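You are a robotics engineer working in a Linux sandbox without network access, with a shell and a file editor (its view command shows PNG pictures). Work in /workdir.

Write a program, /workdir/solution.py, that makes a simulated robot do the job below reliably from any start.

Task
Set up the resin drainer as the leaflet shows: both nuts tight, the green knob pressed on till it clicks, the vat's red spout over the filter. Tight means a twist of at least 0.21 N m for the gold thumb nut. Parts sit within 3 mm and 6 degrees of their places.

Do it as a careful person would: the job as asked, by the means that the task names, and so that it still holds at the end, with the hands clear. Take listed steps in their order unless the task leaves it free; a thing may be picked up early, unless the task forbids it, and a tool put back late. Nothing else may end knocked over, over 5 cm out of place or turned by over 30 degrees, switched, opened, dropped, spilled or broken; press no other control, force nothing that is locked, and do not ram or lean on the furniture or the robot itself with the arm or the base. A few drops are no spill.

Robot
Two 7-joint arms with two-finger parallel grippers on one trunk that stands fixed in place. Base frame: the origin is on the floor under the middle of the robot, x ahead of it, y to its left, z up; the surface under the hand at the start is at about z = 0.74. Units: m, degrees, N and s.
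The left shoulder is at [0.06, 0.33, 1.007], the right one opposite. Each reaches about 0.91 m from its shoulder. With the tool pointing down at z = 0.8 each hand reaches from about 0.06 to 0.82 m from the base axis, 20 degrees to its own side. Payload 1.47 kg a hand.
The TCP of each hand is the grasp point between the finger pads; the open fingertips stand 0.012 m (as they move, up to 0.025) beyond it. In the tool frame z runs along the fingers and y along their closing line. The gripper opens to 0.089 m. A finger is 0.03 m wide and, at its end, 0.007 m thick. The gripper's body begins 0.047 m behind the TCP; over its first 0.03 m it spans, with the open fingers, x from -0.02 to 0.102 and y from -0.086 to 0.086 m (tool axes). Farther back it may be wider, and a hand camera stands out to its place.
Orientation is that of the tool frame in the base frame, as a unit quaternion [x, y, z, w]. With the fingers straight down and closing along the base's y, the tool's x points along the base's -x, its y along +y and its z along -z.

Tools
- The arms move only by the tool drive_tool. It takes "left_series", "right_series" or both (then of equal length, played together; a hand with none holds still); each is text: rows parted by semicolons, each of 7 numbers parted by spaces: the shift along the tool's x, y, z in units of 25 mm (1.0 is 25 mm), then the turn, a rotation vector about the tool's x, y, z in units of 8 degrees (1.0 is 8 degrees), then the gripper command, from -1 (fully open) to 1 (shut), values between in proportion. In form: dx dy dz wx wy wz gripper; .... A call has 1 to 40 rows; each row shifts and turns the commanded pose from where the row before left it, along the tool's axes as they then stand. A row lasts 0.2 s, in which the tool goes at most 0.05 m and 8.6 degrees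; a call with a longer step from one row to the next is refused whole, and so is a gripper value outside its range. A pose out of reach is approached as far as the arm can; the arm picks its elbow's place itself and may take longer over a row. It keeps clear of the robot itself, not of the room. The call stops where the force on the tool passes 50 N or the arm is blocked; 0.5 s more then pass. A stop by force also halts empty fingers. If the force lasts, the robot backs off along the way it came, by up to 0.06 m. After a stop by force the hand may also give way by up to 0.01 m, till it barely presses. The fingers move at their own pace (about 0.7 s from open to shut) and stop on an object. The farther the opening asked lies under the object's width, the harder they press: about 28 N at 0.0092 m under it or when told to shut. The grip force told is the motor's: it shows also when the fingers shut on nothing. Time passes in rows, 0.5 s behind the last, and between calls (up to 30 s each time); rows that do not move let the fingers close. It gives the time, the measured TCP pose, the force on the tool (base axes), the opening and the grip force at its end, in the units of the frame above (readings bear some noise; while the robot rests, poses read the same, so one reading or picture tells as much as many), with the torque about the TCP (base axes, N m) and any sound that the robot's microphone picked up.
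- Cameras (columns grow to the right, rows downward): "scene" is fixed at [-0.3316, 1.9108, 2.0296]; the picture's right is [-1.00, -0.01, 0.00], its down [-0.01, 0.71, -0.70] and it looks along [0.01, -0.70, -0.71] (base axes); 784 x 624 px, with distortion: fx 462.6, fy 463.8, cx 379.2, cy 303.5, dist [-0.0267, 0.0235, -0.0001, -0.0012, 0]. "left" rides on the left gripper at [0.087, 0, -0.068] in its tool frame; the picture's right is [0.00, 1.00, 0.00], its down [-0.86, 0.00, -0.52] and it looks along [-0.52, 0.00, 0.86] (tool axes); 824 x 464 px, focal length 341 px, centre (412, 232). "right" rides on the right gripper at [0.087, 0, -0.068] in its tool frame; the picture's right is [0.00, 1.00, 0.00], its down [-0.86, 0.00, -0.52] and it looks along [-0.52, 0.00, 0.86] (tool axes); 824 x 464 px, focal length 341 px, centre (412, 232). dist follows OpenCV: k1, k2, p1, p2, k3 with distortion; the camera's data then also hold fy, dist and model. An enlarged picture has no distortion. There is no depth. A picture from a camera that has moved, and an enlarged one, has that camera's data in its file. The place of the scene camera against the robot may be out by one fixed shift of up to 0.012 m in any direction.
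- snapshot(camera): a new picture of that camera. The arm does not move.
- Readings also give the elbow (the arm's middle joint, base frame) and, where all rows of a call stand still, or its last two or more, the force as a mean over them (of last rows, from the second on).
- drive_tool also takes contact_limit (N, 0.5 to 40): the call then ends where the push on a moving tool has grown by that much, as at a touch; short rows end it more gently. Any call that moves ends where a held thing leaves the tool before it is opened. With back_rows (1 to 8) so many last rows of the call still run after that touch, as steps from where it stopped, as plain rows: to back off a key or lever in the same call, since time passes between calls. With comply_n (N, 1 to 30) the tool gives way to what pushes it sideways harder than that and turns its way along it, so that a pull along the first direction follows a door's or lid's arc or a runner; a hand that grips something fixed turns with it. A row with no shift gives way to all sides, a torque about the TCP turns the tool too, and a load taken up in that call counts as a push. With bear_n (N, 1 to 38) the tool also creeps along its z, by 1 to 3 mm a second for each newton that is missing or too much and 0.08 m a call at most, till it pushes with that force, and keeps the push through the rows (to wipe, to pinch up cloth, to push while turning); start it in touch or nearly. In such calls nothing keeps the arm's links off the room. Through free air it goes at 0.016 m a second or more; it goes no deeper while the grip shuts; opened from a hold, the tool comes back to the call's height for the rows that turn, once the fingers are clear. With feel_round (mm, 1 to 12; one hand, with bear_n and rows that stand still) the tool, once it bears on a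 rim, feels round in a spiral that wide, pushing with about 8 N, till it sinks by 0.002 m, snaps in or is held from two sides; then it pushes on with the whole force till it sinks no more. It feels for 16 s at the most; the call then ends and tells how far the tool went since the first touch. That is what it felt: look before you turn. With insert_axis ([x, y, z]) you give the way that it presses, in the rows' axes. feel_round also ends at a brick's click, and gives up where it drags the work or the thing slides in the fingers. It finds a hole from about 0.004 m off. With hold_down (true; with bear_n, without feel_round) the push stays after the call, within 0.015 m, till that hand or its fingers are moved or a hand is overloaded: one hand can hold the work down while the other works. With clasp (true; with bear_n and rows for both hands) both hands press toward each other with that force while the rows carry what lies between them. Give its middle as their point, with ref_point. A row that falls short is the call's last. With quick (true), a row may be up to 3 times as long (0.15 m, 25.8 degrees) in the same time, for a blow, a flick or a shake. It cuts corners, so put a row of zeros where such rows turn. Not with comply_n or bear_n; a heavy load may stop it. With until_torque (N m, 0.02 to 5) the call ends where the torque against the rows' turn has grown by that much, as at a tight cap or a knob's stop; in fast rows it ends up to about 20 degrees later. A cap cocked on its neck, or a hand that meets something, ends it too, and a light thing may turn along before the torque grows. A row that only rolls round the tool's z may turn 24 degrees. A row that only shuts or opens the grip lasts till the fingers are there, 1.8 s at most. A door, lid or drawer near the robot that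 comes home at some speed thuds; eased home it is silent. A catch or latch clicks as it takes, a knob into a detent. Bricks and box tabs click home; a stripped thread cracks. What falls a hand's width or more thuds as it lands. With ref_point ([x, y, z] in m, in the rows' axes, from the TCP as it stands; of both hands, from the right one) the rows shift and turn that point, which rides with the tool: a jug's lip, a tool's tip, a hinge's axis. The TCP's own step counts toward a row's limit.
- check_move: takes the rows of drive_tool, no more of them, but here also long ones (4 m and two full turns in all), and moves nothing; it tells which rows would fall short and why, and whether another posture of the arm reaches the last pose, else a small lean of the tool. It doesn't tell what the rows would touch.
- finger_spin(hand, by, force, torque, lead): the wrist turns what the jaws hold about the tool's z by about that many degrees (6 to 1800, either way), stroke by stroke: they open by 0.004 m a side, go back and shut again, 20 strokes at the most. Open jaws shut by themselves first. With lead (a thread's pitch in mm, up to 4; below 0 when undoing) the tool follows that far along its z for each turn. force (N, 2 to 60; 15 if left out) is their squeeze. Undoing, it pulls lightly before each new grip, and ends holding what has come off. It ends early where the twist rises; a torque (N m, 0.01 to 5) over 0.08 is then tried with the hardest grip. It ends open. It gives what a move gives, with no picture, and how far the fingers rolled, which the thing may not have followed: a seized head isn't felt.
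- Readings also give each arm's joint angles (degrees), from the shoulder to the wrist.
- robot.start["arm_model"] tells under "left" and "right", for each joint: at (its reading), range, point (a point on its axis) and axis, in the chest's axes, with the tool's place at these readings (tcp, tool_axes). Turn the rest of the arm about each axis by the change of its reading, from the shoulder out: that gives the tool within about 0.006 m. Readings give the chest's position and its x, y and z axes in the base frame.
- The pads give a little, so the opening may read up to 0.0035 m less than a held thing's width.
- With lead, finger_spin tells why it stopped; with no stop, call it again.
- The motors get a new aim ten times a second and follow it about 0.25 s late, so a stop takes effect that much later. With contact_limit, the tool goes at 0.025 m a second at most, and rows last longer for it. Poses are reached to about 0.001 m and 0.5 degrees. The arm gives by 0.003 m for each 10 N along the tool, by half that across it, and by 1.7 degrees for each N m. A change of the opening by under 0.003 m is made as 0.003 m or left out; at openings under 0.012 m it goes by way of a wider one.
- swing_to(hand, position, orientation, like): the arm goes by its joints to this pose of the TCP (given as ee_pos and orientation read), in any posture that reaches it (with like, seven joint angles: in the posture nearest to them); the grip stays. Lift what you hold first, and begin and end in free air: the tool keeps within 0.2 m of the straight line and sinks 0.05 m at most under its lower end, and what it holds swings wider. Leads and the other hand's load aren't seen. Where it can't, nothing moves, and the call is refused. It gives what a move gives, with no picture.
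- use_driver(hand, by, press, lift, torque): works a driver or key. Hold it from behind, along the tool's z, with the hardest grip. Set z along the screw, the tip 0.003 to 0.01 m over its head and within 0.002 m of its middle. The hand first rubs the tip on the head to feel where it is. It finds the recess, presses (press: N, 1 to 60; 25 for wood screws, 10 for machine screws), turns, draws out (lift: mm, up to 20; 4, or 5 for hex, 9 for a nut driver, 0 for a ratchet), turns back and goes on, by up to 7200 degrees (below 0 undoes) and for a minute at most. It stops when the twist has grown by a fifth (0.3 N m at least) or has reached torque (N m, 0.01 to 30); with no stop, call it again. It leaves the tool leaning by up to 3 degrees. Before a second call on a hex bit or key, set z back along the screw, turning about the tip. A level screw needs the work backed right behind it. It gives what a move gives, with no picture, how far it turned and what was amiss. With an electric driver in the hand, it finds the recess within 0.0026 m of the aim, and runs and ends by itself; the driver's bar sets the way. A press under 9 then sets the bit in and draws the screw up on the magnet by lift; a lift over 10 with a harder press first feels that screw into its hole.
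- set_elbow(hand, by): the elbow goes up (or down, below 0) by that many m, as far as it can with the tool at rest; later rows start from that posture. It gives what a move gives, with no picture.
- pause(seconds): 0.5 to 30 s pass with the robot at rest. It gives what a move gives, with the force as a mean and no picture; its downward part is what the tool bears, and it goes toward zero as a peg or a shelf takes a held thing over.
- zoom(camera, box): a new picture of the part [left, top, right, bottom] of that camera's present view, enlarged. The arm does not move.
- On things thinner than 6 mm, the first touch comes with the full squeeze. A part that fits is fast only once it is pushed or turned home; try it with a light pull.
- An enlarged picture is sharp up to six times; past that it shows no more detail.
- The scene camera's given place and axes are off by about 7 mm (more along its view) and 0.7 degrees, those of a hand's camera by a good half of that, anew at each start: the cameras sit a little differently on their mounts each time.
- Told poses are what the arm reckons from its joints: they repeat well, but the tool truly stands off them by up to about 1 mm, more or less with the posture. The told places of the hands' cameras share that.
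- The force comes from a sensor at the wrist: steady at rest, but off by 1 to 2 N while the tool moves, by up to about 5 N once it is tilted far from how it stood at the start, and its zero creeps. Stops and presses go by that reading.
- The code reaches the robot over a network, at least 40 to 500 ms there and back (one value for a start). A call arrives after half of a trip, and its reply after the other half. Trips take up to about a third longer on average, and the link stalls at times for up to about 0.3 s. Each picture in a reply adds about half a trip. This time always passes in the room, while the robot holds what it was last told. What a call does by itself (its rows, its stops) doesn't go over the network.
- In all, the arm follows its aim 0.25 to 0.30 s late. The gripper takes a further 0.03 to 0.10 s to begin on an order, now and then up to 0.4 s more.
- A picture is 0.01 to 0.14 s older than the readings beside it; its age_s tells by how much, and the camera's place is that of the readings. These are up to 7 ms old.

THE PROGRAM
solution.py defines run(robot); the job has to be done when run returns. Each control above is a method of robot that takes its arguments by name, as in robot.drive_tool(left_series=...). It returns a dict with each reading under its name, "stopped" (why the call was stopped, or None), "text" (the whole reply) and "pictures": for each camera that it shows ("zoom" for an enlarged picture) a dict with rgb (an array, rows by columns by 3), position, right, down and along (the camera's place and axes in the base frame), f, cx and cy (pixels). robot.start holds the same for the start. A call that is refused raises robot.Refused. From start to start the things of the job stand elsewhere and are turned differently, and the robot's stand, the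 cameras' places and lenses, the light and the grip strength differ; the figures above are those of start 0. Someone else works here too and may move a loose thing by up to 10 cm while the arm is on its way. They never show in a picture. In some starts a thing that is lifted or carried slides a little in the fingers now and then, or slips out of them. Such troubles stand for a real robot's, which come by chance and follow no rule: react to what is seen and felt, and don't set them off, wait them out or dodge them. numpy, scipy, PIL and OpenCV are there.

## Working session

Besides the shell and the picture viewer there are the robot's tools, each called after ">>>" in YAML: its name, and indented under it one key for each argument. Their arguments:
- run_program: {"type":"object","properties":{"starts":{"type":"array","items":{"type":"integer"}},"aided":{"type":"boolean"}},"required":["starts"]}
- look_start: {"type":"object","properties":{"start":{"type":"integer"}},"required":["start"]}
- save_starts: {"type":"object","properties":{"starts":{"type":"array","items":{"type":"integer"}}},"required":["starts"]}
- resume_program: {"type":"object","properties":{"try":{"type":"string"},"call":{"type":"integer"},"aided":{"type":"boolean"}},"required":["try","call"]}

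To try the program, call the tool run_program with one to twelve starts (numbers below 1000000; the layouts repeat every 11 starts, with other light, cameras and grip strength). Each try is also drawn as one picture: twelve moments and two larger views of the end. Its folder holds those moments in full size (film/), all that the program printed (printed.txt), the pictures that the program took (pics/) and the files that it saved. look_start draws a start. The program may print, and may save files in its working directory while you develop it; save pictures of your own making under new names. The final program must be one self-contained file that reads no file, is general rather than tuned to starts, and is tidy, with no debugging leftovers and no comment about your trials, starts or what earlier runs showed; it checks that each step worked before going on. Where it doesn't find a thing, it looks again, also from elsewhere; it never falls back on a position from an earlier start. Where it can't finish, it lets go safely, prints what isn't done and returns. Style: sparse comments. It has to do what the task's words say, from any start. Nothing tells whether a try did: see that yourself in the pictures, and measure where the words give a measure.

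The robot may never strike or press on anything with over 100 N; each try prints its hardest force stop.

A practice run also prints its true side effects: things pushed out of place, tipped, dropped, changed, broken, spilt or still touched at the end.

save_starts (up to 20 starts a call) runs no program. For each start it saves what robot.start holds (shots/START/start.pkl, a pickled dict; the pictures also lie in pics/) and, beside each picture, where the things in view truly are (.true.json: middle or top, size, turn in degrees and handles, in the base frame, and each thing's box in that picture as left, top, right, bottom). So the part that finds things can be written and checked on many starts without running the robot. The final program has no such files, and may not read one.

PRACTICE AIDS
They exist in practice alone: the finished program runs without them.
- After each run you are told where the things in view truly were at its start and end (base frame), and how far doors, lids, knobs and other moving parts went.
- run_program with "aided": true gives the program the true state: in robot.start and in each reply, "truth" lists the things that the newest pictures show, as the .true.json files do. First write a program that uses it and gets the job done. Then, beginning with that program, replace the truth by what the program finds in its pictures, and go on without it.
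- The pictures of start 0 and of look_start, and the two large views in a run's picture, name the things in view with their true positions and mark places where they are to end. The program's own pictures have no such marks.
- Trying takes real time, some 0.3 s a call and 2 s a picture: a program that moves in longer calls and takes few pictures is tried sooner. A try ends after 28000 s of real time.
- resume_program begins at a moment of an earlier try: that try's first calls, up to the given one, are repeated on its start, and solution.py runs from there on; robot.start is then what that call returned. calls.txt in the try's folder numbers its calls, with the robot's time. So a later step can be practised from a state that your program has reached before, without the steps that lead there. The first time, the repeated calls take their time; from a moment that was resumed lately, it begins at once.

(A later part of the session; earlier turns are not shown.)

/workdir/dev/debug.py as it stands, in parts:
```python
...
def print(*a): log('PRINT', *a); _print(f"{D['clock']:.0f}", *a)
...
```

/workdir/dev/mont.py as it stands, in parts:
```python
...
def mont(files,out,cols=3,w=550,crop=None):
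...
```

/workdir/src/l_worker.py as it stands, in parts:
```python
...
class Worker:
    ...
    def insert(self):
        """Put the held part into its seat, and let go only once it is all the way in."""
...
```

>>> run_program:
  starts: [104,105,106,107,108,109,110,111,112,113,114,115]
  aided: false

```text
start 104: the program ran to its end; ended at 1197 s after 708 calls; force stops 0; side effects: none; picture: runs/042_start104/film.png
truly, at the start (base frame, m): drainer base middle [0.653, 0.051, 0.761], turned -90.0 degrees; square post middle [0.684, 0.45, 0.837], turned -92.0 degrees; square post middle [0.682, 0.385, 0.837], turned -92.0 degrees; small brown bottle middle [0.492, 0.075, 0.79], turned -82.0 degrees; blue funnel middle [0.811, 0.188, 0.767], turned -51.0 degrees; pink filter middle [0.426, 0.189, 0.759], turned 1.0 degrees; yellow cradle middle [0.43, -0.144, 0.769], turned 177.0 degrees; small black vat middle [0.74, -0.198, 0.754], turned 0.0 degrees; orange scraper middle [0.602, 0.265, 0.808], turned -92.0 degrees; red bottle top middle [0.928, 0.384, 0.749], turned 24.0 degrees; wooden spindle middle [0.473, 0.378, 0.812], turned 60.0 degrees; short paper roll middle [0.616, 0.553, 0.795], turned 132.0 degrees; gold thumb nut middle [0.679, -0.374, 0.747], turned 7.0 degrees; gold thumb nut middle [0.632, -0.142, 0.747], turned 45.0 degrees; green knob middle [0.785, 0.332, 0.749], turned -14.0 degrees; wooden parts block middle [0.636, 0.362, 0.757], turned -92.0 degrees
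truly, at the end (base frame, m): drainer base middle [0.653, 0.051, 0.761], turned -90.0 degrees; square post middle [0.693, 0.143, 0.845], turned -92.0 degrees; square post middle [0.693, -0.04, 0.845], turned -92.0 degrees; small brown bottle middle [0.614, 0.051, 0.804], turned -97.0 degrees; blue funnel middle [0.614, 0.05, 0.863], turned -95.0 degrees; pink filter middle [0.614, 0.05, 0.883], turned 31.0 degrees; yellow cradle middle [0.679, 0.052, 0.945], turned -90.0 degrees; small black vat middle [0.685, 0.051, 0.965], turned -90.0 degrees; orange scraper middle [0.613, 0.171, 0.816], turned -90.0 degrees; red bottle top middle [0.597, 0.117, 0.763], turned 98.0 degrees; short paper roll middle [0.614, -0.049, 0.825], turned 90.0 degrees; gold thumb nut middle [0.693, -0.04, 0.931], turned 49.0 degrees; gold thumb nut middle [0.693, 0.143, 0.931], turned 6.0 degrees; green knob middle [0.613, -0.049, 0.896], turned -42.0 degrees
the roll is not where it was; trying again
the vat has slipped out of the fingers; trying again
The drainer is set up.

start 105: the program ran to its end; ended at 1075 s after 722 calls; force stops 0; side effects: none; picture: runs/042_start105/film.png
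truly, at the start (base frame, m): drainer base middle [0.671, 0.059, 0.761], turned -94.0 degrees; square post middle [0.673, 0.455, 0.837], turned -90.0 degrees; square post middle [0.673, 0.39, 0.837], turned -90.0 degrees; small brown bottle middle [0.913, 0.184, 0.79], turned -34.0 degrees; blue funnel middle [0.739, 0.495, 0.767], turned 87.0 degrees; pink filter middle [0.412, 0.246, 0.759], turned -161.0 degrees; yellow cradle middle [0.481, -0.26, 0.769], turned -118.0 degrees; small black vat middle [0.671, -0.199, 0.754], turned 1.0 degrees; orange scraper middle [0.598, 0.268, 0.808], turned -90.0 degrees; red bottle top middle [0.596, 0.579, 0.749], turned -169.0 degrees; wooden spindle middle [0.484, 0.424, 0.812], turned 38.0 degrees; short paper roll middle [0.897, 0.376, 0.795], turned -68.0 degrees; gold thumb nut middle [0.658, -0.456, 0.747], turned 143.0 degrees; gold thumb nut middle [0.751, -0.182, 0.747], turned -175.0 degrees; green knob middle [0.491, 0.187, 0.749], turned -15.0 degrees; wooden parts block middle [0.628, 0.365, 0.757], turned -90.0 degrees
truly, at the end (base frame, m): drainer base middle [0.671, 0.059, 0.761], turned -94.0 degrees; square post middle [0.705, -0.036, 0.845], turned 174.0 degrees; square post middle [0.717, 0.148, 0.845], turned -96.0 degrees; small brown bottle middle [0.632, 0.062, 0.804], turned -54.0 degrees; blue funnel middle [0.632, 0.061, 0.863], turned 23.0 degrees; pink filter middle [0.632, 0.062, 0.883], turned 180.0 degrees; yellow cradle middle [0.696, 0.058, 0.945], turned -94.0 degrees; small black vat middle [0.703, 0.058, 0.966], turned -93.0 degrees; orange scraper middle [0.639, 0.181, 0.816], turned -94.0 degrees; red bottle top middle [0.62, 0.128, 0.763], turned 156.0 degrees; short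 paper roll middle [0.625, -0.04, 0.825], turned -74.0 degrees; gold thumb nut middle [0.717, 0.148, 0.931], turned -137.0 degrees; gold thumb nut middle [0.705, -0.036, 0.931], turned -155.0 degrees; green knob middle [0.625, -0.039, 0.896], turned -64.0 degrees
The drainer is set up.

start 106: the program ran to its end; ended at 880 s after 533 calls; force stops 0; side effects: none; picture: runs/042_start106/film.png
truly, at the start (base frame, m): drainer base middle [0.566, -0.056, 0.761], turned -28.0 degrees; square post middle [0.561, 0.359, 0.837], turned -88.0 degrees; square post middle [0.564, 0.294, 0.837], turned -88.0 degrees; small brown bottle middle [0.843, 0.414, 0.79], turned 58.0 degrees; blue funnel middle [0.39, 0.286, 0.759], turned 34.0 degrees; pink filter middle [0.676, 0.449, 0.759], turned -72.0 degrees; yellow cradle middle [0.426, -0.337, 0.769], turned -158.0 degrees; small black vat middle [0.7, -0.292, 0.754], turned -12.0 degrees; orange scraper middle [0.494, 0.168, 0.808], turned -88.0 degrees; red bottle top middle [0.682, 0.368, 0.749], turned -71.0 degrees; wooden spindle middle [0.927, 0.329, 0.812], turned 158.0 degrees; short paper roll middle [0.734, 0.18, 0.795], turned 133.0 degrees; gold thumb nut middle [0.597, -0.549, 0.747], turned 103.0 degrees; gold thumb nut middle [0.676, -0.471, 0.747], turned -102.0 degrees; green knob middle [0.813, -0.024, 0.749], turned 116.0 degrees; wooden parts block middle [0.52, 0.267, 0.757], turned -88.0 degrees
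truly, at the end (base frame, m): drainer base middle [0.566, -0.056, 0.761], turned -28.0 degrees; square post middle [0.666, -0.064, 0.845], turned -30.0 degrees; square post middle [0.504, 0.023, 0.846], turned -120.0 degrees; small brown bottle middle [0.547, -0.091, 0.804], turned 30.0 degrees; blue funnel middle [0.547, -0.091, 0.863], turned -115.0 degrees; pink filter middle [0.546, -0.091, 0.883], turned -161.0 degrees; yellow cradle middle [0.578, -0.033, 0.945], turned -28.0 degrees; small black vat middle [0.581, -0.028, 0.966], turned -28.0 degrees; orange scraper middle [0.444, -0.035, 0.816], turned -28.0 degrees; red bottle top middle [0.482, -0.073, 0.763], turned -129.0 degrees; wooden spindle middle [0.635, -0.138, 0.825], turned 116.0 degrees; short paper roll middle [0.636, -0.138, 0.825], turned 90.0 degrees; gold thumb nut middle [0.665, -0.064, 0.931], turned -174.0 degrees; gold thumb nut middle [0.504, 0.023, 0.931], turned -36.0 degrees; green knob middle [0.635, -0.138, 0.896], turned 103.0 degrees
The drainer is set up.

start 107: the program ran to its end; ended at 955 s after 513 calls; force stops 0; side effects: none; picture: runs/042_start107/film.png
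truly, at the start (base frame, m): drainer base middle [0.518, -0.156, 0.761], turned -175.0 degrees; square post middle [0.701, 0.208, 0.837], turned -97.0 degrees; square post middle [0.694, 0.143, 0.837], turned -97.0 degrees; small brown bottle middle [0.49, 0.197, 0.79], turned -87.0 degrees; blue funnel middle [0.507, 0.107, 0.767], turned 168.0 degrees; pink filter middle [0.649, 0.392, 0.759], turned -12.0 degrees; yellow cradle middle [0.526, -0.465, 0.769], turned -104.0 degrees; small black vat middle [0.71, -0.376, 0.754], turned -4.0 degrees; orange scraper middle [0.605, 0.03, 0.808], turned -97.0 degrees; red bottle top middle [0.918, 0.275, 0.749], turned -114.0 degrees; wooden spindle middle [0.809, 0.028, 0.812], turned 58.0 degrees; short paper roll middle [0.9, 0.094, 0.795], turned -128.0 degrees; gold thumb nut middle [0.652, -0.558, 0.747], turned -114.0 degrees; gold thumb nut middle [0.667, -0.493, 0.747], turned -150.0 degrees; green knob middle [0.735, -0.137, 0.749], turned -5.0 degrees
truly, at the end (base frame, m): drainer base middle [0.518, -0.156, 0.761], turned -175.0 degrees; square post middle [0.43, -0.204, 0.845], turned -177.0 degrees; square post middle [0.613, -0.188, 0.845], turned -87.0 degrees; small brown bottle middle [0.515, -0.117, 0.804], turned -157.0 degrees; blue funnel middle [0.516, -0.117, 0.863], turned -173.0 degrees; pink filter middle [0.516, -0.117, 0.883], turned -51.0 degrees; yellow cradle middle [0.522, -0.183, 0.945], turned -175.0 degrees; small black vat middle [0.522, -0.189, 0.965], turned -175.0 degrees; orange scraper middle [0.634, -0.106, 0.816], turned -175.0 degrees; red bottle top middle [0.579, -0.095, 0.763], turned -139.0 degrees; wooden spindle middle [0.415, -0.126, 0.825], turned -12.0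 degrees; short paper roll middle [0.416, -0.126, 0.825], turned 176.0 degrees; gold thumb nut middle [0.43, -0.204, 0.931], turned -169.0 degrees; gold thumb nut middle [0.614, -0.188, 0.931], turned -101.0 degrees; green knob middle [0.415, -0.126, 0.896], turned 14.0 degrees
The drainer is set up.

start 108: the program ran to its end; ended at 962 s after 572 calls; force stops 0; side effects: none; picture: runs/042_start108/film.png
truly, at the start (base frame, m): drainer base middle [0.467, -0.081, 0.761], turned -15.0 degrees; square post middle [0.69, 0.281, 0.837], turned -81.0 degrees; square post middle [0.699, 0.217, 0.837], turned -81.0 degrees; small brown bottle middle [0.693, -0.062, 0.79], turned -166.0 degrees; blue funnel middle [0.728, 0.358, 0.767], turned -107.0 degrees; pink filter middle [0.478, 0.262, 0.759], turned -49.0 degrees; yellow cradle middle [0.427, -0.365, 0.769], turned -148.0 degrees; small black vat middle [0.702, -0.391, 0.754], turned -14.0 degrees; orange scraper middle [0.644, 0.084, 0.808], turned -81.0 degrees; red bottle top middle [0.495, 0.132, 0.749], turned 94.0 degrees; wooden spindle middle [0.769, -0.007, 0.812], turned -22.0 degrees; short paper roll middle [0.831, 0.334, 0.795], turned -174.0 degrees; gold thumb nut middle [0.651, -0.245, 0.747], turned -28.0 degrees; gold thumb nut middle [0.589, -0.616, 0.747], turned 64.0 degrees; green knob middle [0.818, 0.101, 0.749], turned 89.0 degrees; wooden parts block middle [0.659, 0.185, 0.757], turned -81.0 degrees
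truly, at the end (base frame, m): drainer base middle [0.467, -0.081, 0.761], turned -15.0 degrees; square post middle [0.389, -0.018, 0.845], turned -107.0 degrees; square post middle [0.567, -0.066, 0.845], turned -108.0 degrees; small brown bottle middle [0.457, -0.12, 0.804], turned -178.0 degrees; blue funnel middle [0.457, -0.12, 0.863], turned 178.0 degrees; pink filter middle [0.458, -0.12, 0.883], turned -124.0 degrees; yellow cradle middle [0.473, -0.056, 0.945], turned -15.0 degrees; small black vat middle [0.474, -0.05, 0.965], turned -15.0 degrees; orange scraper middle [0.342, -0.088, 0.816], turned -16.0 degrees; red bottle top middle [0.389, -0.118, 0.763], turned 64.0 degrees; short paper roll middle [0.553, -0.145, 0.825], turned 126.0 degrees; gold thumb nut middle [0.389, -0.018, 0.931], turned -22.0 degrees; gold thumb nut middle [0.567, -0.066, 0.931], turned 112.0 degrees; green knob middle [0.553, -0.146, 0.896], turned 44.0 degrees
The drainer is set up.

start 109: the program ran to its end; ended at 994 s after 609 calls; force stops 0; side effects: none; picture: runs/042_start109/film.png
truly, at the start (base frame, m): drainer base middle [0.598, -0.002, 0.761], turned -10.0 degrees; square post middle [0.692, 0.454, 0.837], turned -92.0 degrees; square post middle [0.689, 0.389, 0.837], turned -92.0 degrees; small brown bottle middle [0.712, 0.176, 0.79], turned -48.0 degrees; blue funnel middle [0.503, 0.448, 0.767], turned -122.0 degrees; pink filter middle [0.539, 0.178, 0.759], turned -163.0 degrees; yellow cradle middle [0.458, -0.187, 0.769], turned 0.0 degrees; small black vat middle [0.684, -0.22, 0.754], turned 179.0 degrees; orange scraper middle [0.609, 0.269, 0.808], turned -92.0 degrees; red bottle top middle [0.909, 0.315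, 0.749], turned -44.0 degrees; wooden spindle middle [0.842, 0.106, 0.812], turned 85.0 degrees; short paper roll middle [0.849, 0.528, 0.795], turned -51.0 degrees; gold thumb nut middle [0.517, -0.343, 0.747], turned 6.0 degrees; gold thumb nut middle [0.594, -0.33, 0.747], turned -178.0 degrees; green knob middle [0.764, 0.301, 0.749], turned 169.0 degrees
truly, at the end (base frame, m): drainer base middle [0.598, -0.002, 0.761], turned -10.0 degrees; square post middle [0.515, 0.054, 0.846], turned -102.0 degrees; square post middle [0.696, 0.021, 0.846], turned 168.0 degrees; small brown bottle middle [0.592, -0.042, 0.804], turned -88.0 degrees; blue funnel middle [0.592, -0.042, 0.863], turned 152.0 degrees; pink filter middle [0.592, -0.041, 0.883], turned 171.0 degrees; yellow cradle middle [0.602, 0.023, 0.945], turned -10.0 degrees; small black vat middle [0.604, 0.028, 0.965], turned -10.0 degrees; orange scraper middle [0.475, -0.021, 0.816], turned 170.0 degrees; red bottle top middle [0.524, -0.045, 0.763], turned -84.0 degrees; short paper roll middle [0.69, -0.059, 0.825], turned -75.0 degrees; gold thumb nut middle [0.696, 0.021, 0.931], turned 87.0 degrees; gold thumb nut middle [0.514, 0.053, 0.931], turned -143.0 degrees; green knob middle [0.69, -0.059, 0.896], turned 128.0 degrees
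The drainer is set up.

start 110: the program ran to its end; ended at 985 s after 652 calls; force stops 0; side effects: none; picture: runs/042_start110/film.png
truly, at the start (base frame, m): drainer base middle [0.581, -0.031, 0.761], turned -170.0 degrees; square post middle [0.686, 0.344, 0.837], turned -85.0 degrees; square post middle [0.692, 0.279, 0.837], turned -85.0 degrees; small brown bottle middle [0.667, 0.438, 0.79], turned 94.0 degrees; blue funnel middle [0.833, 0.351, 0.767], turned -92.0 degrees; pink filter middle [0.45, 0.399, 0.759], turned -104.0 degrees; yellow cradle middle [0.48, -0.299, 0.769], turned 39.0 degrees; small black vat middle [0.694, -0.259, 0.754], turned 3.0 degrees; orange scraper middle [0.628, 0.15, 0.808], turned -85.0 degrees; red bottle top middle [0.914, 0.29, 0.749], turned 10.0 degrees; wooden spindle middle [0.493, 0.109, 0.812], turned 172.0 degrees; short paper roll middle [0.468, 0.274, 0.795], turned -84.0 degrees; gold thumb nut middle [0.704, -0.437, 0.747], turned 164.0 degrees; gold thumb nut middle [0.614, -0.451, 0.747], turned -177.0 degrees; green knob middle [0.803, -0.052, 0.749], turned 52.0 degrees
truly, at the end (base frame, m): drainer base middle [0.581, -0.031, 0.761], turned -170.0 degrees; square post middle [0.498, -0.087, 0.845], turned -172.0 degrees; square post middle [0.678, -0.054, 0.845], turned -171.0 degrees; small brown bottle middle [0.574, 0.008, 0.804], turned 24.0 degrees; blue funnel middle [0.574, 0.008, 0.863], turned 159.0 degrees; pink filter middle [0.574, 0.008, 0.883], turned -169.0 degrees; yellow cradle middle [0.585, -0.056, 0.945], turned -169.0 degrees; small black vat middle [0.586, -0.062, 0.965], turned -169.0 degrees; orange scraper middle [0.689, 0.029,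 0.816], turned -169.0 degrees; red bottle top middle [0.636, 0.036, 0.763], turned 21.0 degrees; wooden spindle middle [0.476, -0.01, 0.825], turned 152.0 degrees; short paper roll middle [0.477, -0.009, 0.825], turned -129.0 degrees; gold thumb nut middle [0.678, -0.054, 0.931], turned -174.0 degrees; gold thumb nut middle [0.498, -0.087, 0.931], turned -171.0 degrees; green knob middle [0.476, -0.01, 0.896], turned 32.0 degrees
the vat has slipped out of the fingers; trying again
The drainer is set up.

start 111: the program ran to its end; ended at 1151 s after 681 calls; force stops 0; side effects: none; picture: runs/042_start111/film.png
truly, at the start (base frame, m): drainer base middle [0.654, -0.112, 0.761], turned -89.0 degrees; square post middle [0.599, 0.32, 0.837], turned -77.0 degrees; square post middle [0.614, 0.256, 0.837], turned -77.0 degrees; small brown bottle middle [0.743, 0.164, 0.79], turned -116.0 degrees; blue funnel middle [0.598, 0.402, 0.759], turned 162.0 degrees; pink filter middle [0.909, 0.3, 0.759], turned 156.0 degrees; yellow cradle middle [0.529, -0.397, 0.769], turned -64.0 degrees; small black vat middle [0.895, -0.112, 0.754], turned -74.0 degrees; orange scraper middle [0.568, 0.12, 0.808], turned -77.0 degrees; red bottle top middle [0.629, 0.443, 0.749], turned 176.0 degrees; wooden spindle middle [0.798, 0.29, 0.812], turned 175.0 degrees; short paper roll middle [0.469, 0.011, 0.795], turned 30.0 degrees; gold thumb nut middle [0.668, -0.625, 0.747], turned -87.0 degrees; gold thumb nut middle [0.699, -0.414, 0.747], turned -169.0 degrees; green knob middle [0.811, 0.026, 0.749], turned -7.0 degrees
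truly, at the end (base frame, m): drainer base middle [0.654, -0.112, 0.761], turned -89.0 degrees; square post middle [0.697, -0.203, 0.845], turned 179.0 degrees; square post middle [0.692, -0.019, 0.845], turned -90.0 degrees; small brown bottle middle [0.615, -0.112, 0.804], turned -160.0 degrees; blue funnel middle [0.614, -0.113, 0.863], turned 24.0 degrees; pink filter middle [0.615, -0.113, 0.883], turned 127.0 degrees; yellow cradle middle [0.681, -0.112, 0.945], turned -88.0 degrees; small black vat middle [0.687, -0.111, 0.966], turned -89.0 degrees; orange scraper middle [0.611, 0.004, 0.816], turned -89.0 degrees; red bottle top middle [0.598, -0.047, 0.763], turned 102.0 degrees; wooden spindle middle [0.617, -0.213, 0.825], turned 114.0 degrees; short paper roll middle [0.618, -0.214, 0.825], turned -34.0 degrees; gold thumb nut middle [0.696, -0.203, 0.931], turned -17.0 degrees; gold thumb nut middle [0.692, -0.019, 0.931], turned -73.0 degrees; green knob middle [0.617, -0.213, 0.896], turned -36.0 degrees
the funnel has slipped out of the fingers; trying again
The drainer is set up.

start 112: the program ran to its end; ended at 1053 s after 699 calls; force stops 0; side effects: none; picture: runs/042_start112/film.png
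truly, at the start (base frame, m): drainer base middle [0.55, -0.006, 0.761], turned 175.0 degrees; square post middle [0.673, 0.405, 0.837], turned -90.0 degrees; square post middle [0.673, 0.34, 0.837], turned -90.0 degrees; small brown bottle middle [0.657, 0.493, 0.79], turned -93.0 degrees; blue funnel middle [0.514, 0.443, 0.767], turned 150.0 degrees; pink filter middle [0.384, 0.211, 0.759], turned -179.0 degrees; yellow cradle middle [0.498, -0.355, 0.769], turned -88.0 degrees; small black vat middle [0.664, -0.205, 0.754], turned -72.0 degrees; orange scraper middle [0.598, 0.218, 0.808], turned -90.0 degrees; red bottle top middle [0.793, 0.324, 0.749], turned 118.0 degrees; wooden spindle middle [0.496, 0.122, 0.812], turned 71.0 degrees; short paper roll middle [0.873, 0.049, 0.795], turned 110.0 degrees; gold thumb nut middle [0.598, -0.357, 0.747], turned -23.0 degrees; gold thumb nut middle [0.63, -0.419, 0.747], turned -173.0 degrees; green knob middle [0.888, 0.423, 0.749], turned -111.0 degrees
truly, at the end (base frame, m): drainer base middle [0.55, -0.006, 0.761], turned 175.0 degrees; square post middle [0.455, -0.037, 0.846], turned -97.0 degrees; square post middle [0.637, -0.054, 0.845], turned 173.0 degrees; small brown bottle middle [0.554, 0.033, 0.804], turned -129.0 degrees; blue funnel middle [0.554, 0.033, 0.863], turned 85.0 degrees; pink filter middle [0.554, 0.034, 0.883], turned -170.0 degrees; yellow cradle middle [0.548, -0.032, 0.945], turned 175.0 degrees; small black vat middle [0.547, -0.038, 0.966], turned 175.0 degrees; orange scraper middle [0.669, 0.024, 0.816], turned 175.0 degrees; red bottle top middle [0.62, 0.044, 0.763], turned 97.0 degrees; short paper roll middle [0.455, 0.043, 0.825], turned 165.0 degrees; gold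 thumb nut middle [0.637, -0.054, 0.931], turned 12.0 degrees; gold thumb nut middle [0.455, -0.037, 0.932], turned -119.0 degrees; green knob middle [0.454, 0.043, 0.896], turned -116.0 degrees
the cap has slipped out of the fingers; trying again
the cap is not where it was; trying again
the nut has slipped out of the fingers; trying again
the nut has slipped out of the fingers; trying again
the nut has slipped out of the fingers; trying again
The drainer is set up.

start 113: the program ran to its end; ended at 902 s after 565 calls; force stops 0; side effects: none; picture: runs/042_start113/film.png
truly, at the start (base frame, m): drainer base middle [0.469, -0.026, 0.761], turned 13.0 degrees; square post middle [0.675, 0.328, 0.837], turned -90.0 degrees; square post middle [0.675, 0.263, 0.837], turned -90.0 degrees; small brown bottle middle [0.88, 0.417, 0.79], turned 143.0 degrees; blue funnel middle [0.857, 0.214, 0.767], turned 21.0 degrees; pink filter middle [0.484, 0.177, 0.759], turned -99.0 degrees; yellow cradle middle [0.605, -0.307, 0.769], turned 68.0 degrees; small black vat middle [0.763, -0.01, 0.754], turned -108.0 degrees; orange scraper middle [0.6, 0.141, 0.808], turned -90.0 degrees; red bottle top middle [0.524, 0.427, 0.749], turned -32.0 degrees; wooden spindle middle [0.461, 0.318, 0.812], turned -172.0 degrees; short paper roll middle [0.758, 0.262, 0.795], turned 10.0 degrees; gold thumb nut middle [0.704, -0.509, 0.747], turned -103.0 degrees; green knob middle [0.747, 0.115, 0.749], turned -13.0 degrees
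truly, at the end (base frame, m): drainer base middle [0.469, -0.026, 0.761], turned 13.0 degrees; square post middle [0.549, 0.033, 0.845], turned -169.0 degrees; square post middle [0.37, -0.007, 0.845], turned -79.0 degrees; small brown bottle middle [0.477, -0.066, 0.804], turned 53.0 degrees; blue funnel middle [0.477, -0.065, 0.863], turned -39.0 degrees; pink filter middle [0.477, -0.065, 0.883], turned -102.0 degrees; yellow cradle middle [0.462, -0.001, 0.945], turned 13.0 degrees; small black vat middle [0.46, 0.005, 0.966], turned 13.0 degrees; orange scraper middle [0.361, -0.09, 0.816], turned -167.0 degrees; red bottle top middle [0.417, -0.095, 0.763], turned -126.0 degrees; short paper roll middle [0.575, -0.044, 0.825], turned 8.0 degrees; gold thumb nut middle [0.37, -0.007, 0.931], turned 9.0 degrees; gold thumb nut middle [0.549, 0.033, 0.931], turned 123.0 degrees; green knob middle [0.575, -0.043, 0.896], turned -45.0 degrees
the vat has slipped out of the fingers; trying again
The drainer is set up.

start 114: the program ran to its end; ended at 886 s after 518 calls; force stops 0; side effects: none; picture: runs/042_start114/film.png
truly, at the start (base frame, m): drainer base middle [0.55, 0.09, 0.761], turned -14.0 degrees; square post middle [0.673, 0.455, 0.837], turned -90.0 degrees; square post middle [0.673, 0.39, 0.837], turned -90.0 degrees; small brown bottle middle [0.916, 0.247, 0.79], turned 89.0 degrees; blue funnel middle [0.836, 0.396, 0.767], turned 145.0 degrees; pink filter middle [0.476, 0.292, 0.759], turned -96.0 degrees; yellow cradle middle [0.43, -0.165, 0.769], turned 71.0 degrees; small black vat middle [0.698, -0.252, 0.754], turned -13.0 degrees; orange scraper middle [0.598, 0.268, 0.808], turned -90.0 degrees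; red bottle top middle [0.752, 0.488, 0.749], turned 110.0 degrees; wooden spindle middle [0.67, -0.064, 0.812], turned -127.0 degrees; short paper roll middle [0.487, 0.486, 0.795], turned 174.0 degrees; gold thumb nut middle [0.747, -0.44, 0.747], turned 163.0 degrees; gold thumb nut middle [0.681, -0.428, 0.747], turned -151.0 degrees; green knob middle [0.808, 0.24, 0.749], turned 12.0 degrees; wooden parts block middle [0.628, 0.365, 0.757], turned -90.0 degrees
truly, at the end (base frame, m): drainer base middle [0.55, 0.09, 0.761], turned -14.0 degrees; square post middle [0.649, 0.106, 0.845], turned -106.0 degrees; square post middle [0.471, 0.152, 0.845], turned 164.0 degrees; small brown bottle middle [0.541, 0.052, 0.804], turned -1.0 degrees; blue funnel middle [0.541, 0.052, 0.863], turned 132.0 degrees; pink filter middle [0.54, 0.052, 0.883], turned -95.0 degrees; yellow cradle middle [0.556, 0.116, 0.945], turned -14.0 degrees; small black vat middle [0.557, 0.122, 0.965], turned -14.0 degrees; orange scraper middle [0.426, 0.08, 0.816], turned 165.0 degrees; red bottle top middle [0.473, 0.052, 0.763], turned 81.0 degrees; wooden spindle middle [0.638, 0.027, 0.825], turned -112.0 degrees; short paper roll middle [0.637, 0.026, 0.825], turned 84.0 degrees; gold thumb nut middle [0.649, 0.106, 0.931], turned 155.0 degrees; gold thumb nut middle [0.471, 0.152, 0.931], turned -68.0 degrees; green knob middle [0.638, 0.027, 0.896], turned 12.0 degrees
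The drainer is set up.

start 115: the program ran to its end; ended at 987 s after 655 calls; force stops 0; side effects: none; picture: runs/042_start115/film.png
truly, at the start (base frame, m): drainer base middle [0.653, 0.051, 0.761], turned -90.0 degrees; square post middle [0.684, 0.45, 0.837], turned -92.0 degrees; square post middle [0.682, 0.385, 0.837], turned -92.0 degrees; small brown bottle middle [0.492, 0.075, 0.79], turned -82.0 degrees; blue funnel middle [0.811, 0.188, 0.767], turned -51.0 degrees; pink filter middle [0.426, 0.189, 0.759], turned 1.0 degrees; yellow cradle middle [0.43, -0.144, 0.769], turned 177.0 degrees; small black vat middle [0.74, -0.198, 0.754], turned 0.0 degrees; orange scraper middle [0.602, 0.265, 0.808], turned -92.0 degrees; red bottle top middle [0.928, 0.384, 0.749], turned 24.0 degrees; wooden spindle middle [0.473, 0.378, 0.812], turned 60.0 degrees; short paper roll middle [0.616, 0.553, 0.795], turned 132.0 degrees; gold thumb nut middle [0.679, -0.374, 0.747], turned 7.0 degrees; gold thumb nut middle [0.632, -0.142, 0.747], turned 45.0 degrees; green knob middle [0.785, 0.332, 0.749], turned -14.0 degrees; wooden parts block middle [0.636, 0.362, 0.757], turned -92.0 degrees
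truly, at the end (base frame, m): drainer base middle [0.653, 0.051, 0.761], turned -90.0 degrees; square post middle [0.693, 0.144, 0.845], turned -92.0 degrees; square post middle [0.693, -0.041, 0.846], turned -92.0 degrees; small brown bottle middle [0.613, 0.051, 0.804], turned -96.0 degrees; blue funnel middle [0.614, 0.052, 0.863], turned -81.0 degrees; pink filter middle [0.614, 0.051, 0.883], turned 16.0 degrees; yellow cradle middle [0.678, 0.051, 0.945], turned -89.0 degrees; small black vat middle [0.684, 0.052, 0.966], turned -89.0 degrees; orange scraper middle [0.613, 0.172, 0.816], turned -90.0 degrees; red bottle top middle [0.597, 0.117, 0.763], turned 98.0 degrees; short paper roll middle [0.612, -0.05, 0.825], turned 41.0 degrees; gold thumb nut middle [0.693, -0.041, 0.931], turned 32.0 degrees; gold thumb nut middle [0.693, 0.144, 0.931], turned 5.0 degrees; green knob middle [0.613, -0.049, 0.896], turned -45.0 degrees
The drainer is set up.
```

```bash
cd /workdir && cmp solution.py bak/solution_clean_1.py && echo same && ls runs/042_start104 && ls runs/042_start104/pics | tail -5 && tail -5 runs/042_start104/calls.txt | cut -c1-220 && cat dev/mont.py && cat dev/t_heights.py
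```

```text
same
calls.txt
film
film.png
pics
printed.txt
solution.py
758_left.png
760_left.json
760_left.png
763_right.json
763_right.png
704 1187.2 s snapshot
705 1190.0 s swing_to
706 1193.3 s swing_to
707 1193.5 s snapshot
708 1196.6 s swing_to
import sys
from PIL import Image, ImageDraw
def mont(files,out,cols=3,w=550,crop=None):
    ims=[]
    for f in files:
        im=Image.open(f).convert('RGB')
        if crop: im=im.crop(crop)
        im=im.resize((w,int(im.size[1]*w/im.size[0])),Image.LANCZOS)
        ImageDraw.Draw(im).text((3,3),f.split('/')[-1][:-4],fill=(255,255,0)); ims.append(im)
    h=max(i.size[1] for i in ims)
    m=Image.new('RGB',(w*cols,h*((len(ims)+cols-1)//cols)))
    for i,im in enumerate(ims): m.paste(im,(w*(i%cols),h*(i//cols)))
    m.save(out)
if __name__=='__main__':
    crop=None; a=sys.argv[1:]
    if a[0]=='sq': crop=(180,0,644,464); a=a[1:]
    mont(a[2:],'/tmp/m.png',int(a[0]),int(a[1]),crop)
import glob,re,sys,collections,numpy as np
OK=collections.defaultdict(list); MISS=collections.defaultdict(list); N=collections.defaultdict(list)
for f in sorted(sum((glob.glob(f'/workdir/runs/{r}_start*/log.txt') for r in sys.argv[1:]),[])):
    name=None; hs=[]; ins=False
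    for l in open(f):
        m=re.search(r'> fetch ([a-z]+)',l)
        if m: name=m[1]; hs=[]; ins=False
        if '> insert' in l: ins=True
        if '> set_down' in l: ins=False
        m=re.search(r'< lower height (\S+)',l)
        if m and ins: hs.append(float(m[1]))
        if '< confirm' in l and hs: OK[name].append(hs[-1]); MISS[name]+=hs[:-1]; N[name].append(len(hs)); hs=[]
for n in OK: print(n,'IN',sorted(OK[n]),'\n    before',sorted(round(x) for x in MISS[n]),'\n    touches',sorted(N[n]))
```

```bash
cd /workdir && cat src/h_rig.py | sed -n 1,126p
```

```text
# ---------------------------------------------------------------- the robot

class Rig:
    """The robot's calls, in terms of poses."""

    def __init__(self, robot):
        self.robot, self.state = robot, dict(robot.start)
        chest = frame(self.state["chest position"], np.array(self.state["chest axes"]).T)
        self.chain = {hand: Chain(self.state["arm_model"][hand], chest) for hand in HANDS}
        self.lens = {hand: Lens() for hand in HANDS}
        self.asked = {hand: self.opening(hand) for hand in HANDS}
        self.heard, self.last = "", {}

    def call(self, name, **arguments):
        try:
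            reply = getattr(self.robot, name)(**arguments)
        except self.robot.Refused as refusal:
            raise Trouble(f"{name} was refused: {refusal}") from None
        self.state.update(reply)
        self.heard += str(reply.get("heard") or "")
        return reply

    def tool(self, hand):
        return frame(self.state[hand + "_ee_pos"], Rotation.from_quat(self.state[hand + "_orientation"]).as_matrix())

    def joints(self, hand):
        return np.array(self.state[hand + "_joint angles"], float)

    def opening(self, hand):
        return float(self.state[hand + "_opening"])

    def force(self, hand):
        return np.array(self.state[hand + "_ft_force"], float)

    def twist_about(self, hand, centre):
        """The torque on the tool about the upright through a point."""
        return self.state[hand + "_moment"][2] + np.cross(self.tool(hand)[:3, 3] - centre, self.force(hand))[2]

    def clicked(self):
        return "snap" in self.heard or "click" in self.heard

    def balls(self, hand, joints=None, every=1):
        links = self.chain[hand].links(self.joints(hand) if joints is None else joints)
        return np.concatenate([arm_balls(links), carried(links[3], gripper_balls(WIDEST)[::every])])

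    def view(self, hand, picture):
        return View(picture, self.lens[hand], self.tool(hand), self.opening(hand), self.balls(other(hand)))

    def snapshot(self, hand):
        self.last[hand] = self.view(hand, self.call("snapshot", camera=hand)["pictures"][hand])
        return self.last[hand]

    def zoom(self, hand, point, half):
        """An enlarged picture of what lies within half (m) of a point, in the view that the hand has now."""
        last = self.last[hand]
        uv, depth = last.project(apply(last.tool @ inverse(self.tool(hand)), point[None])[0])
        size = np.clip(half * last.f / depth, last.size[1] / 11, last.size[1] / 2) * last.size / last.size[1]
        centre = np.clip(uv, size, last.size - size)
        box = [int(v) for v in (*centre - size, *centre + size)]
        return self.view(hand, self.call("zoom", camera=hand, box=box)["pictures"]["zoom"])

    def rows(self, hand, steps, **options):
        """Play (shift, turn) steps, given along the tool's axes."""
        grip = np.clip(1 - 2 * self.asked[hand] / WIDEST, -1, 1)
        text = ";".join(" ".join(f"{v:.4f}" for v in (*step[:3] / 0.025, *np.degrees(step[3:]) / 8, grip))
                        for step in np.asarray(steps, float))
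        return self.call("drive_tool", **{hand + "_series": text}, **options)

    def drive(self, hand, *goals, speed=0.1, **options):
        """Straight lines through the goals."""
        here, steps = self.tool(hand), []
        for goal in goals:
            turn = turn_between(here, goal)
            count = int(max(apart(here, goal) / (0.2 * speed), np.degrees(np.linalg.norm(turn)) / 5)) + 1
            for k in range(count):
                along = blend(here, goal, k / count)[:3, :3].T @ (goal[:3, 3] - here[:3, 3])
                steps.append(np.concatenate([along, turn]) / count)
            here = goal
        for first in range(0, len(steps), 40):
            reply = self.rows(hand, steps[first:first + 40], **options)
            if reply["stopped"]:
                break
        return reply

    def circle(self, hand, centre, degrees, rise, step=None, **options):
        """Turn the tool about the upright through centre. Tells how far it went, and whether it was stopped."""
        start = self.tool(hand)
        upright = lean(start) > 177 and np.linalg.norm(start[:2, 3] - centre[:2]) < 0.003
        count = int(abs(degrees) / (step or (7 if not upright else 13 if options else 22))) + 1
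        batch = 10 if options and not upright else 40
        if upright:
            row = np.array([0, 0, -rise, 0, 0, -np.radians(degrees)]) / count
        else:
            move = inverse(start) @ shift(*centre + Z * rise / count) @ rot_z(degrees / count) @ shift(*-centre) @ start
            row = np.concatenate([move[:3, 3], turn_between(np.eye(4), move)])
        for first in range(0, count, batch):
            stopped = self.rows(hand, [row] * min(batch, count - first), **options)["stopped"]
            if stopped:
                break
        went = heading(self.tool(hand) @ inverse(start))
        return degrees / 2 + wrap(went - degrees / 2), bool(stopped)

    def jaws(self, hand, opening):
        self.asked[hand] = min(opening, WIDEST)
        return self.rows(hand, np.zeros((1, 6)))

    def swing(self, hand, goal, splits=2):
        """To a posture, in legs short enough for the arm to keep to the line in joint space."""
        chain, start = self.chain[hand], self.joints(hand)
        path = chain.tool(start + (goal - start) * np.linspace(0, 1, 21)[:, None])[:, :3, 3]
        line = path[0] + (path[-1] - path[0]) * np.linspace(0, 1, 21)[:, None]
        wide = np.linalg.norm(path - line, axis=1).max() > 0.14 or path[:, 2].min() < min(path[[0, -1], 2]) - 0.03
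        if not wide:
            pose = chain.tool(goal)
            try:
                reply = self.call("swing_to", hand=hand, position=pose[:3, 3].tolist(), like=goal.tolist(),
                                  orientation=Rotation.from_matrix(pose[:3, :3]).as_quat().tolist())
            except Trouble:
                if not splits:
                    raise
            else:
                if reply["stopped"]:
                    raise Trouble(f"the {hand} arm stopped: {reply['stopped']}")
                return
        for posture in ((start + goal) / 2, goal):
            self.swing(hand, posture, splits - (not wide))
```

```bash
cd /workdir && cat > /tmp/ends.py <<'E'
import numpy as np
# true end values copied from the run's reply: base (x,y,yaw); parts (x,y,z[,yaw])
R={
104:((.653,.051,-90),dict(post=[(.693,.143,.845,-92),(.693,-.04,.845,-92)],bottle=[(.614,.051,.804)],funnel=[(.614,.05,.863)],filter=[(.614,.05,.883)],cradle=[(.679,.052,.945,-90)],vat=[(.685,.051,.965,-90)],scraper=[(.613,.171,.816,-90)],cap=[(.597,.117,.763)],roll=[(.614,-.049,.825)],nut=[(.693,-.04,.931),(.693,.143,.931)],knob=[(.613,-.049,.896)])),
105:((.671,.059,-94),dict(post=[(.705,-.036,.845,174),(.717,.148,.845,-96)],bottle=[(.632,.062,.804)],funnel=[(.632,.061,.863)],filter=[(.632,.062,.883)],cradle=[(.696,.058,.945,-94)],vat=[(.703,.058,.966,-93)],scraper=[(.639,.181,.816,-94)],cap=[(.62,.128,.763)],roll=[(.625,-.04,.825)],nut=[(.717,.148,.931),(.705,-.036,.931)],knob=[(.625,-.039,.896)])),
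106:((.566,-.056,-28),dict(post=[(.666,-.064,.845,-30),(.504,.023,.846,-120)],bottle=[(.547,-.091,.804)],funnel=[(.547,-.091,.863)],filter=[(.546,-.091,.883)],cradle=[(.578,-.033,.945,-28)],vat=[(.581,-.028,.966,-28)],scraper=[(.444,-.035,.816,-28)],cap=[(.482,-.073,.763)],roll=[(.636,-.138,.825)],nut=[(.665,-.064,.931),(.504,.023,.931)],knob=[(.635,-.138,.896)])),
107:((.518,-.156,-175),dict(post=[(.43,-.204,.845,-177),(.613,-.188,.845,-87)],bottle=[(.515,-.117,.804)],funnel=[(.516,-.117,.863)],filter=[(.516,-.117,.883)],cradle=[(.522,-.183,.945,-175)],vat=[(.522,-.189,.965,-175)],scraper=[(.634,-.106,.816,-175)],cap=[(.579,-.095,.763)],roll=[(.416,-.126,.825)],nut=[(.43,-.204,.931),(.614,-.188,.931)],knob=[(.415,-.126,.896)])),
108:((.467,-.081,-15),dict(post=[(.389,-.018,.845,-107),(.567,-.066,.845,-108)],bottle=[(.457,-.12,.804)],funnel=[(.457,-.12,.863)],filter=[(.458,-.12,.883)],cradle=[(.473,-.056,.945,-15)],vat=[(.474,-.05,.965,-15)],scraper=[(.342,-.088,.816,-16)],cap=[(.389,-.118,.763)],roll=[(.553,-.145,.825)],nut=[(.389,-.018,.931),(.567,-.066,.931)],knob=[(.553,-.146,.896)])),
109:((.598,-.002,-10),dict(post=[(.515,.054,.846,-102),(.696,.021,.846,168)],bottle=[(.592,-.042,.804)],funnel=[(.592,-.042,.863)],filter=[(.592,-.041,.883)],cradle=[(.602,.023,.945,-10)],vat=[(.604,.028,.965,-10)],scraper=[(.475,-.021,.816,170)],cap=[(.524,-.045,.763)],roll=[(.69,-.059,.825)],nut=[(.696,.021,.931),(.514,.053,.931)],knob=[(.69,-.059,.896)])),
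110:((.581,-.031,-170),dict(post=[(.498,-.087,.845,-172),(.678,-.054,.845,-171)],bottle=[(.574,.008,.804)],funnel=[(.574,.008,.863)],filter=[(.574,.008,.883)],cradle=[(.585,-.056,.945,-169)],vat=[(.586,-.062,.965,-169)],scraper=[(.689,.029,.816,-169)],cap=[(.636,.036,.763)],roll=[(.477,-.009,.825)],nut=[(.678,-.054,.931),(.498,-.087,.931)],knob=[(.476,-.01,.896)])),
111:((.654,-.112,-89),dict(post=[(.697,-.203,.845,179),(.692,-.019,.845,-90)],bottle=[(.615,-.112,.804)],funnel=[(.614,-.113,.863)],filter=[(.615,-.113,.883)],cradle=[(.681,-.112,.945,-88)],vat=[(.687,-.111,.966,-89)],scraper=[(.611,.004,.816,-89)],cap=[(.598,-.047,.763)],roll=[(.618,-.214,.825)],nut=[(.696,-.203,.931),(.692,-.019,.931)],knob=[(.617,-.213,.896)])),
112:((.55,-.006,175),dict(post=[(.455,-.037,.846,-97),(.637,-.054,.845,173)],bottle=[(.554,.033,.804)],funnel=[(.554,.033,.863)],filter=[(.554,.034,.883)],cradle=[(.548,-.032,.945,175)],vat=[(.547,-.038,.966,175)],scraper=[(.669,.024,.816,175)],cap=[(.62,.044,.763)],roll=[(.455,.043,.825)],nut=[(.637,-.054,.931),(.455,-.037,.932)],knob=[(.454,.043,.896)])),
113:((.469,-.026,13),dict(post=[(.549,.033,.845,-169),(.37,-.007,.845,-79)],bottle=[(.477,-.066,.804)],funnel=[(.477,-.065,.863)],filter=[(.477,-.065,.883)],cradle=[(.462,-.001,.945,13)],vat=[(.46,.005,.966,13)],scraper=[(.361,-.09,.816,-167)],cap=[(.417,-.095,.763)],roll=[(.575,-.044,.825)],nut=[(.37,-.007,.931),(.549,.033,.931)],knob=[(.575,-.043,.896)])),
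114:((.55,.09,-14),dict(post=[(.649,.106,.845,-106),(.471,.152,.845,164)],bottle=[(.541,.052,.804)],funnel=[(.541,.052,.863)],filter=[(.54,.052,.883)],cradle=[(.556,.116,.945,-14)],vat=[(.557,.122,.965,-14)],scraper=[(.426,.08,.816,165)],cap=[(.473,.052,.763)],roll=[(.637,.026,.825)],nut=[(.649,.106,.931),(.471,.152,.931)],knob=[(.638,.027,.896)])),
115:((.653,.051,-90),dict(post=[(.693,.144,.845,-92),(.693,-.041,.846,-92)],bottle=[(.613,.051,.804)],funnel=[(.614,.052,.863)],filter=[(.614,.051,.883)],cradle=[(.678,.051,.945,-89)],vat=[(.684,.052,.966,-89)],scraper=[(.613,.172,.816,-90)],cap=[(.597,.117,.763)],roll=[(.612,-.05,.825)],nut=[(.693,-.041,.931),(.693,.144,.931)],knob=[(.613,-.049,.896)])),
}
L={}
for s,((bx,by,yaw),ps) in R.items():
    c,n=np.cos(np.radians(yaw)),np.sin(np.radians(yaw))
    for k,vs in ps.items():
        for v in vs:
            d=np.array([v[0]-bx,v[1]-by]); p=np.array([c*d[0]+n*d[1],-n*d[0]+c*d[1],v[2]-0.74])*1000
            if k in('post','nut'): p[0]=abs(p[0])
            per={'post':90,'scraper':180}.get(k,360)
            L.setdefault(k,[]).append([*p,((v[3]-yaw+per/2)%per-per/2) if len(v)>3 else 0])
N=dict(post=(92,40),nut=(92,40),bottle=(0,-40),funnel=(0,-40),filter=(0,-40),scraper=(-118,-40),cap=(-66,-56),roll=(100,-40),knob=(100,-40))
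for k,a in L.items():
    a=np.array(a); nom=np.array(N.get(k,(0,a[:,1].mean())))
    off=np.linalg.norm(a[:,:2]-nom,axis=1)
    print(f"{k:8s} mean {a[:,:3].mean(0).round(1)} max xy off {off.max():.1f} mm, z range {np.ptp(a[:,2]):.0f}, max yaw off {np.abs(a[:,3]).max():.0f}")
E
python3 /tmp/ends.py
python3 - <<'E'
import glob,sys
sys.path.insert(0,'/workdir/dev')
from mont import mont
fs=[]
for s in range(104,116):
    p=sorted(glob.glob(f'/workdir/runs/042_start{s}/pics/*.png'))
    fs.append(p[-3])
print([f.split('/')[-3][-3:]+'/'+f.split('/')[-1] for f in fs])
mont(fs,'/tmp/m.png',4,400,(212,32,612,432))
E
```

```text
post     mean [ 91.9  40.2 105.2] max xy off 1.4 mm, z range 1, max yaw off 3
bottle   mean [ -0.1 -39.6  64. ] max xy off 1.4 mm, z range 0, max yaw off 0
funnel   mean [ -0.  -39.5 123. ] max xy off 1.7 mm, z range 0, max yaw off 0
filter   mean [-1.00e-01 -3.95e+01  1.43e+02] max xy off 1.7 mm, z range 0, max yaw off 0
cradle   mean [ -0.5  25.9 205. ] max xy off 2.1 mm, z range 0, max yaw off 1
vat      mean [ -0.5  32.  225.5] max xy off 1.8 mm, z range 1, max yaw off 1
scraper  mean [-118.5  -39.8   76. ] max xy off 3.0 mm, z range 0, max yaw off 1
cap      mean [-65.8 -55.6  23. ] max xy off 1.6 mm, z range 0, max yaw off 0
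roll     mean [100.  -39.8  85. ] max xy off 2.6 mm, z range 0, max yaw off 0
nut      mean [ 91.9  40.1 191. ] max xy off 1.2 mm, z range 1, max yaw off 0
knob     mean [100.1 -39.7 156. ] max xy off 1.4 mm, z range 0, max yaw off 0
['104/758_left.png', '105/770_left.png', '106/576_right.png', '107/561_right.png', '108/616_left.png', '109/656_right.png', '110/699_left.png', '111/728_right.png', '112/742_right.png', '113/608_left.png', '114/561_left.png', '115/700_left.png']
```

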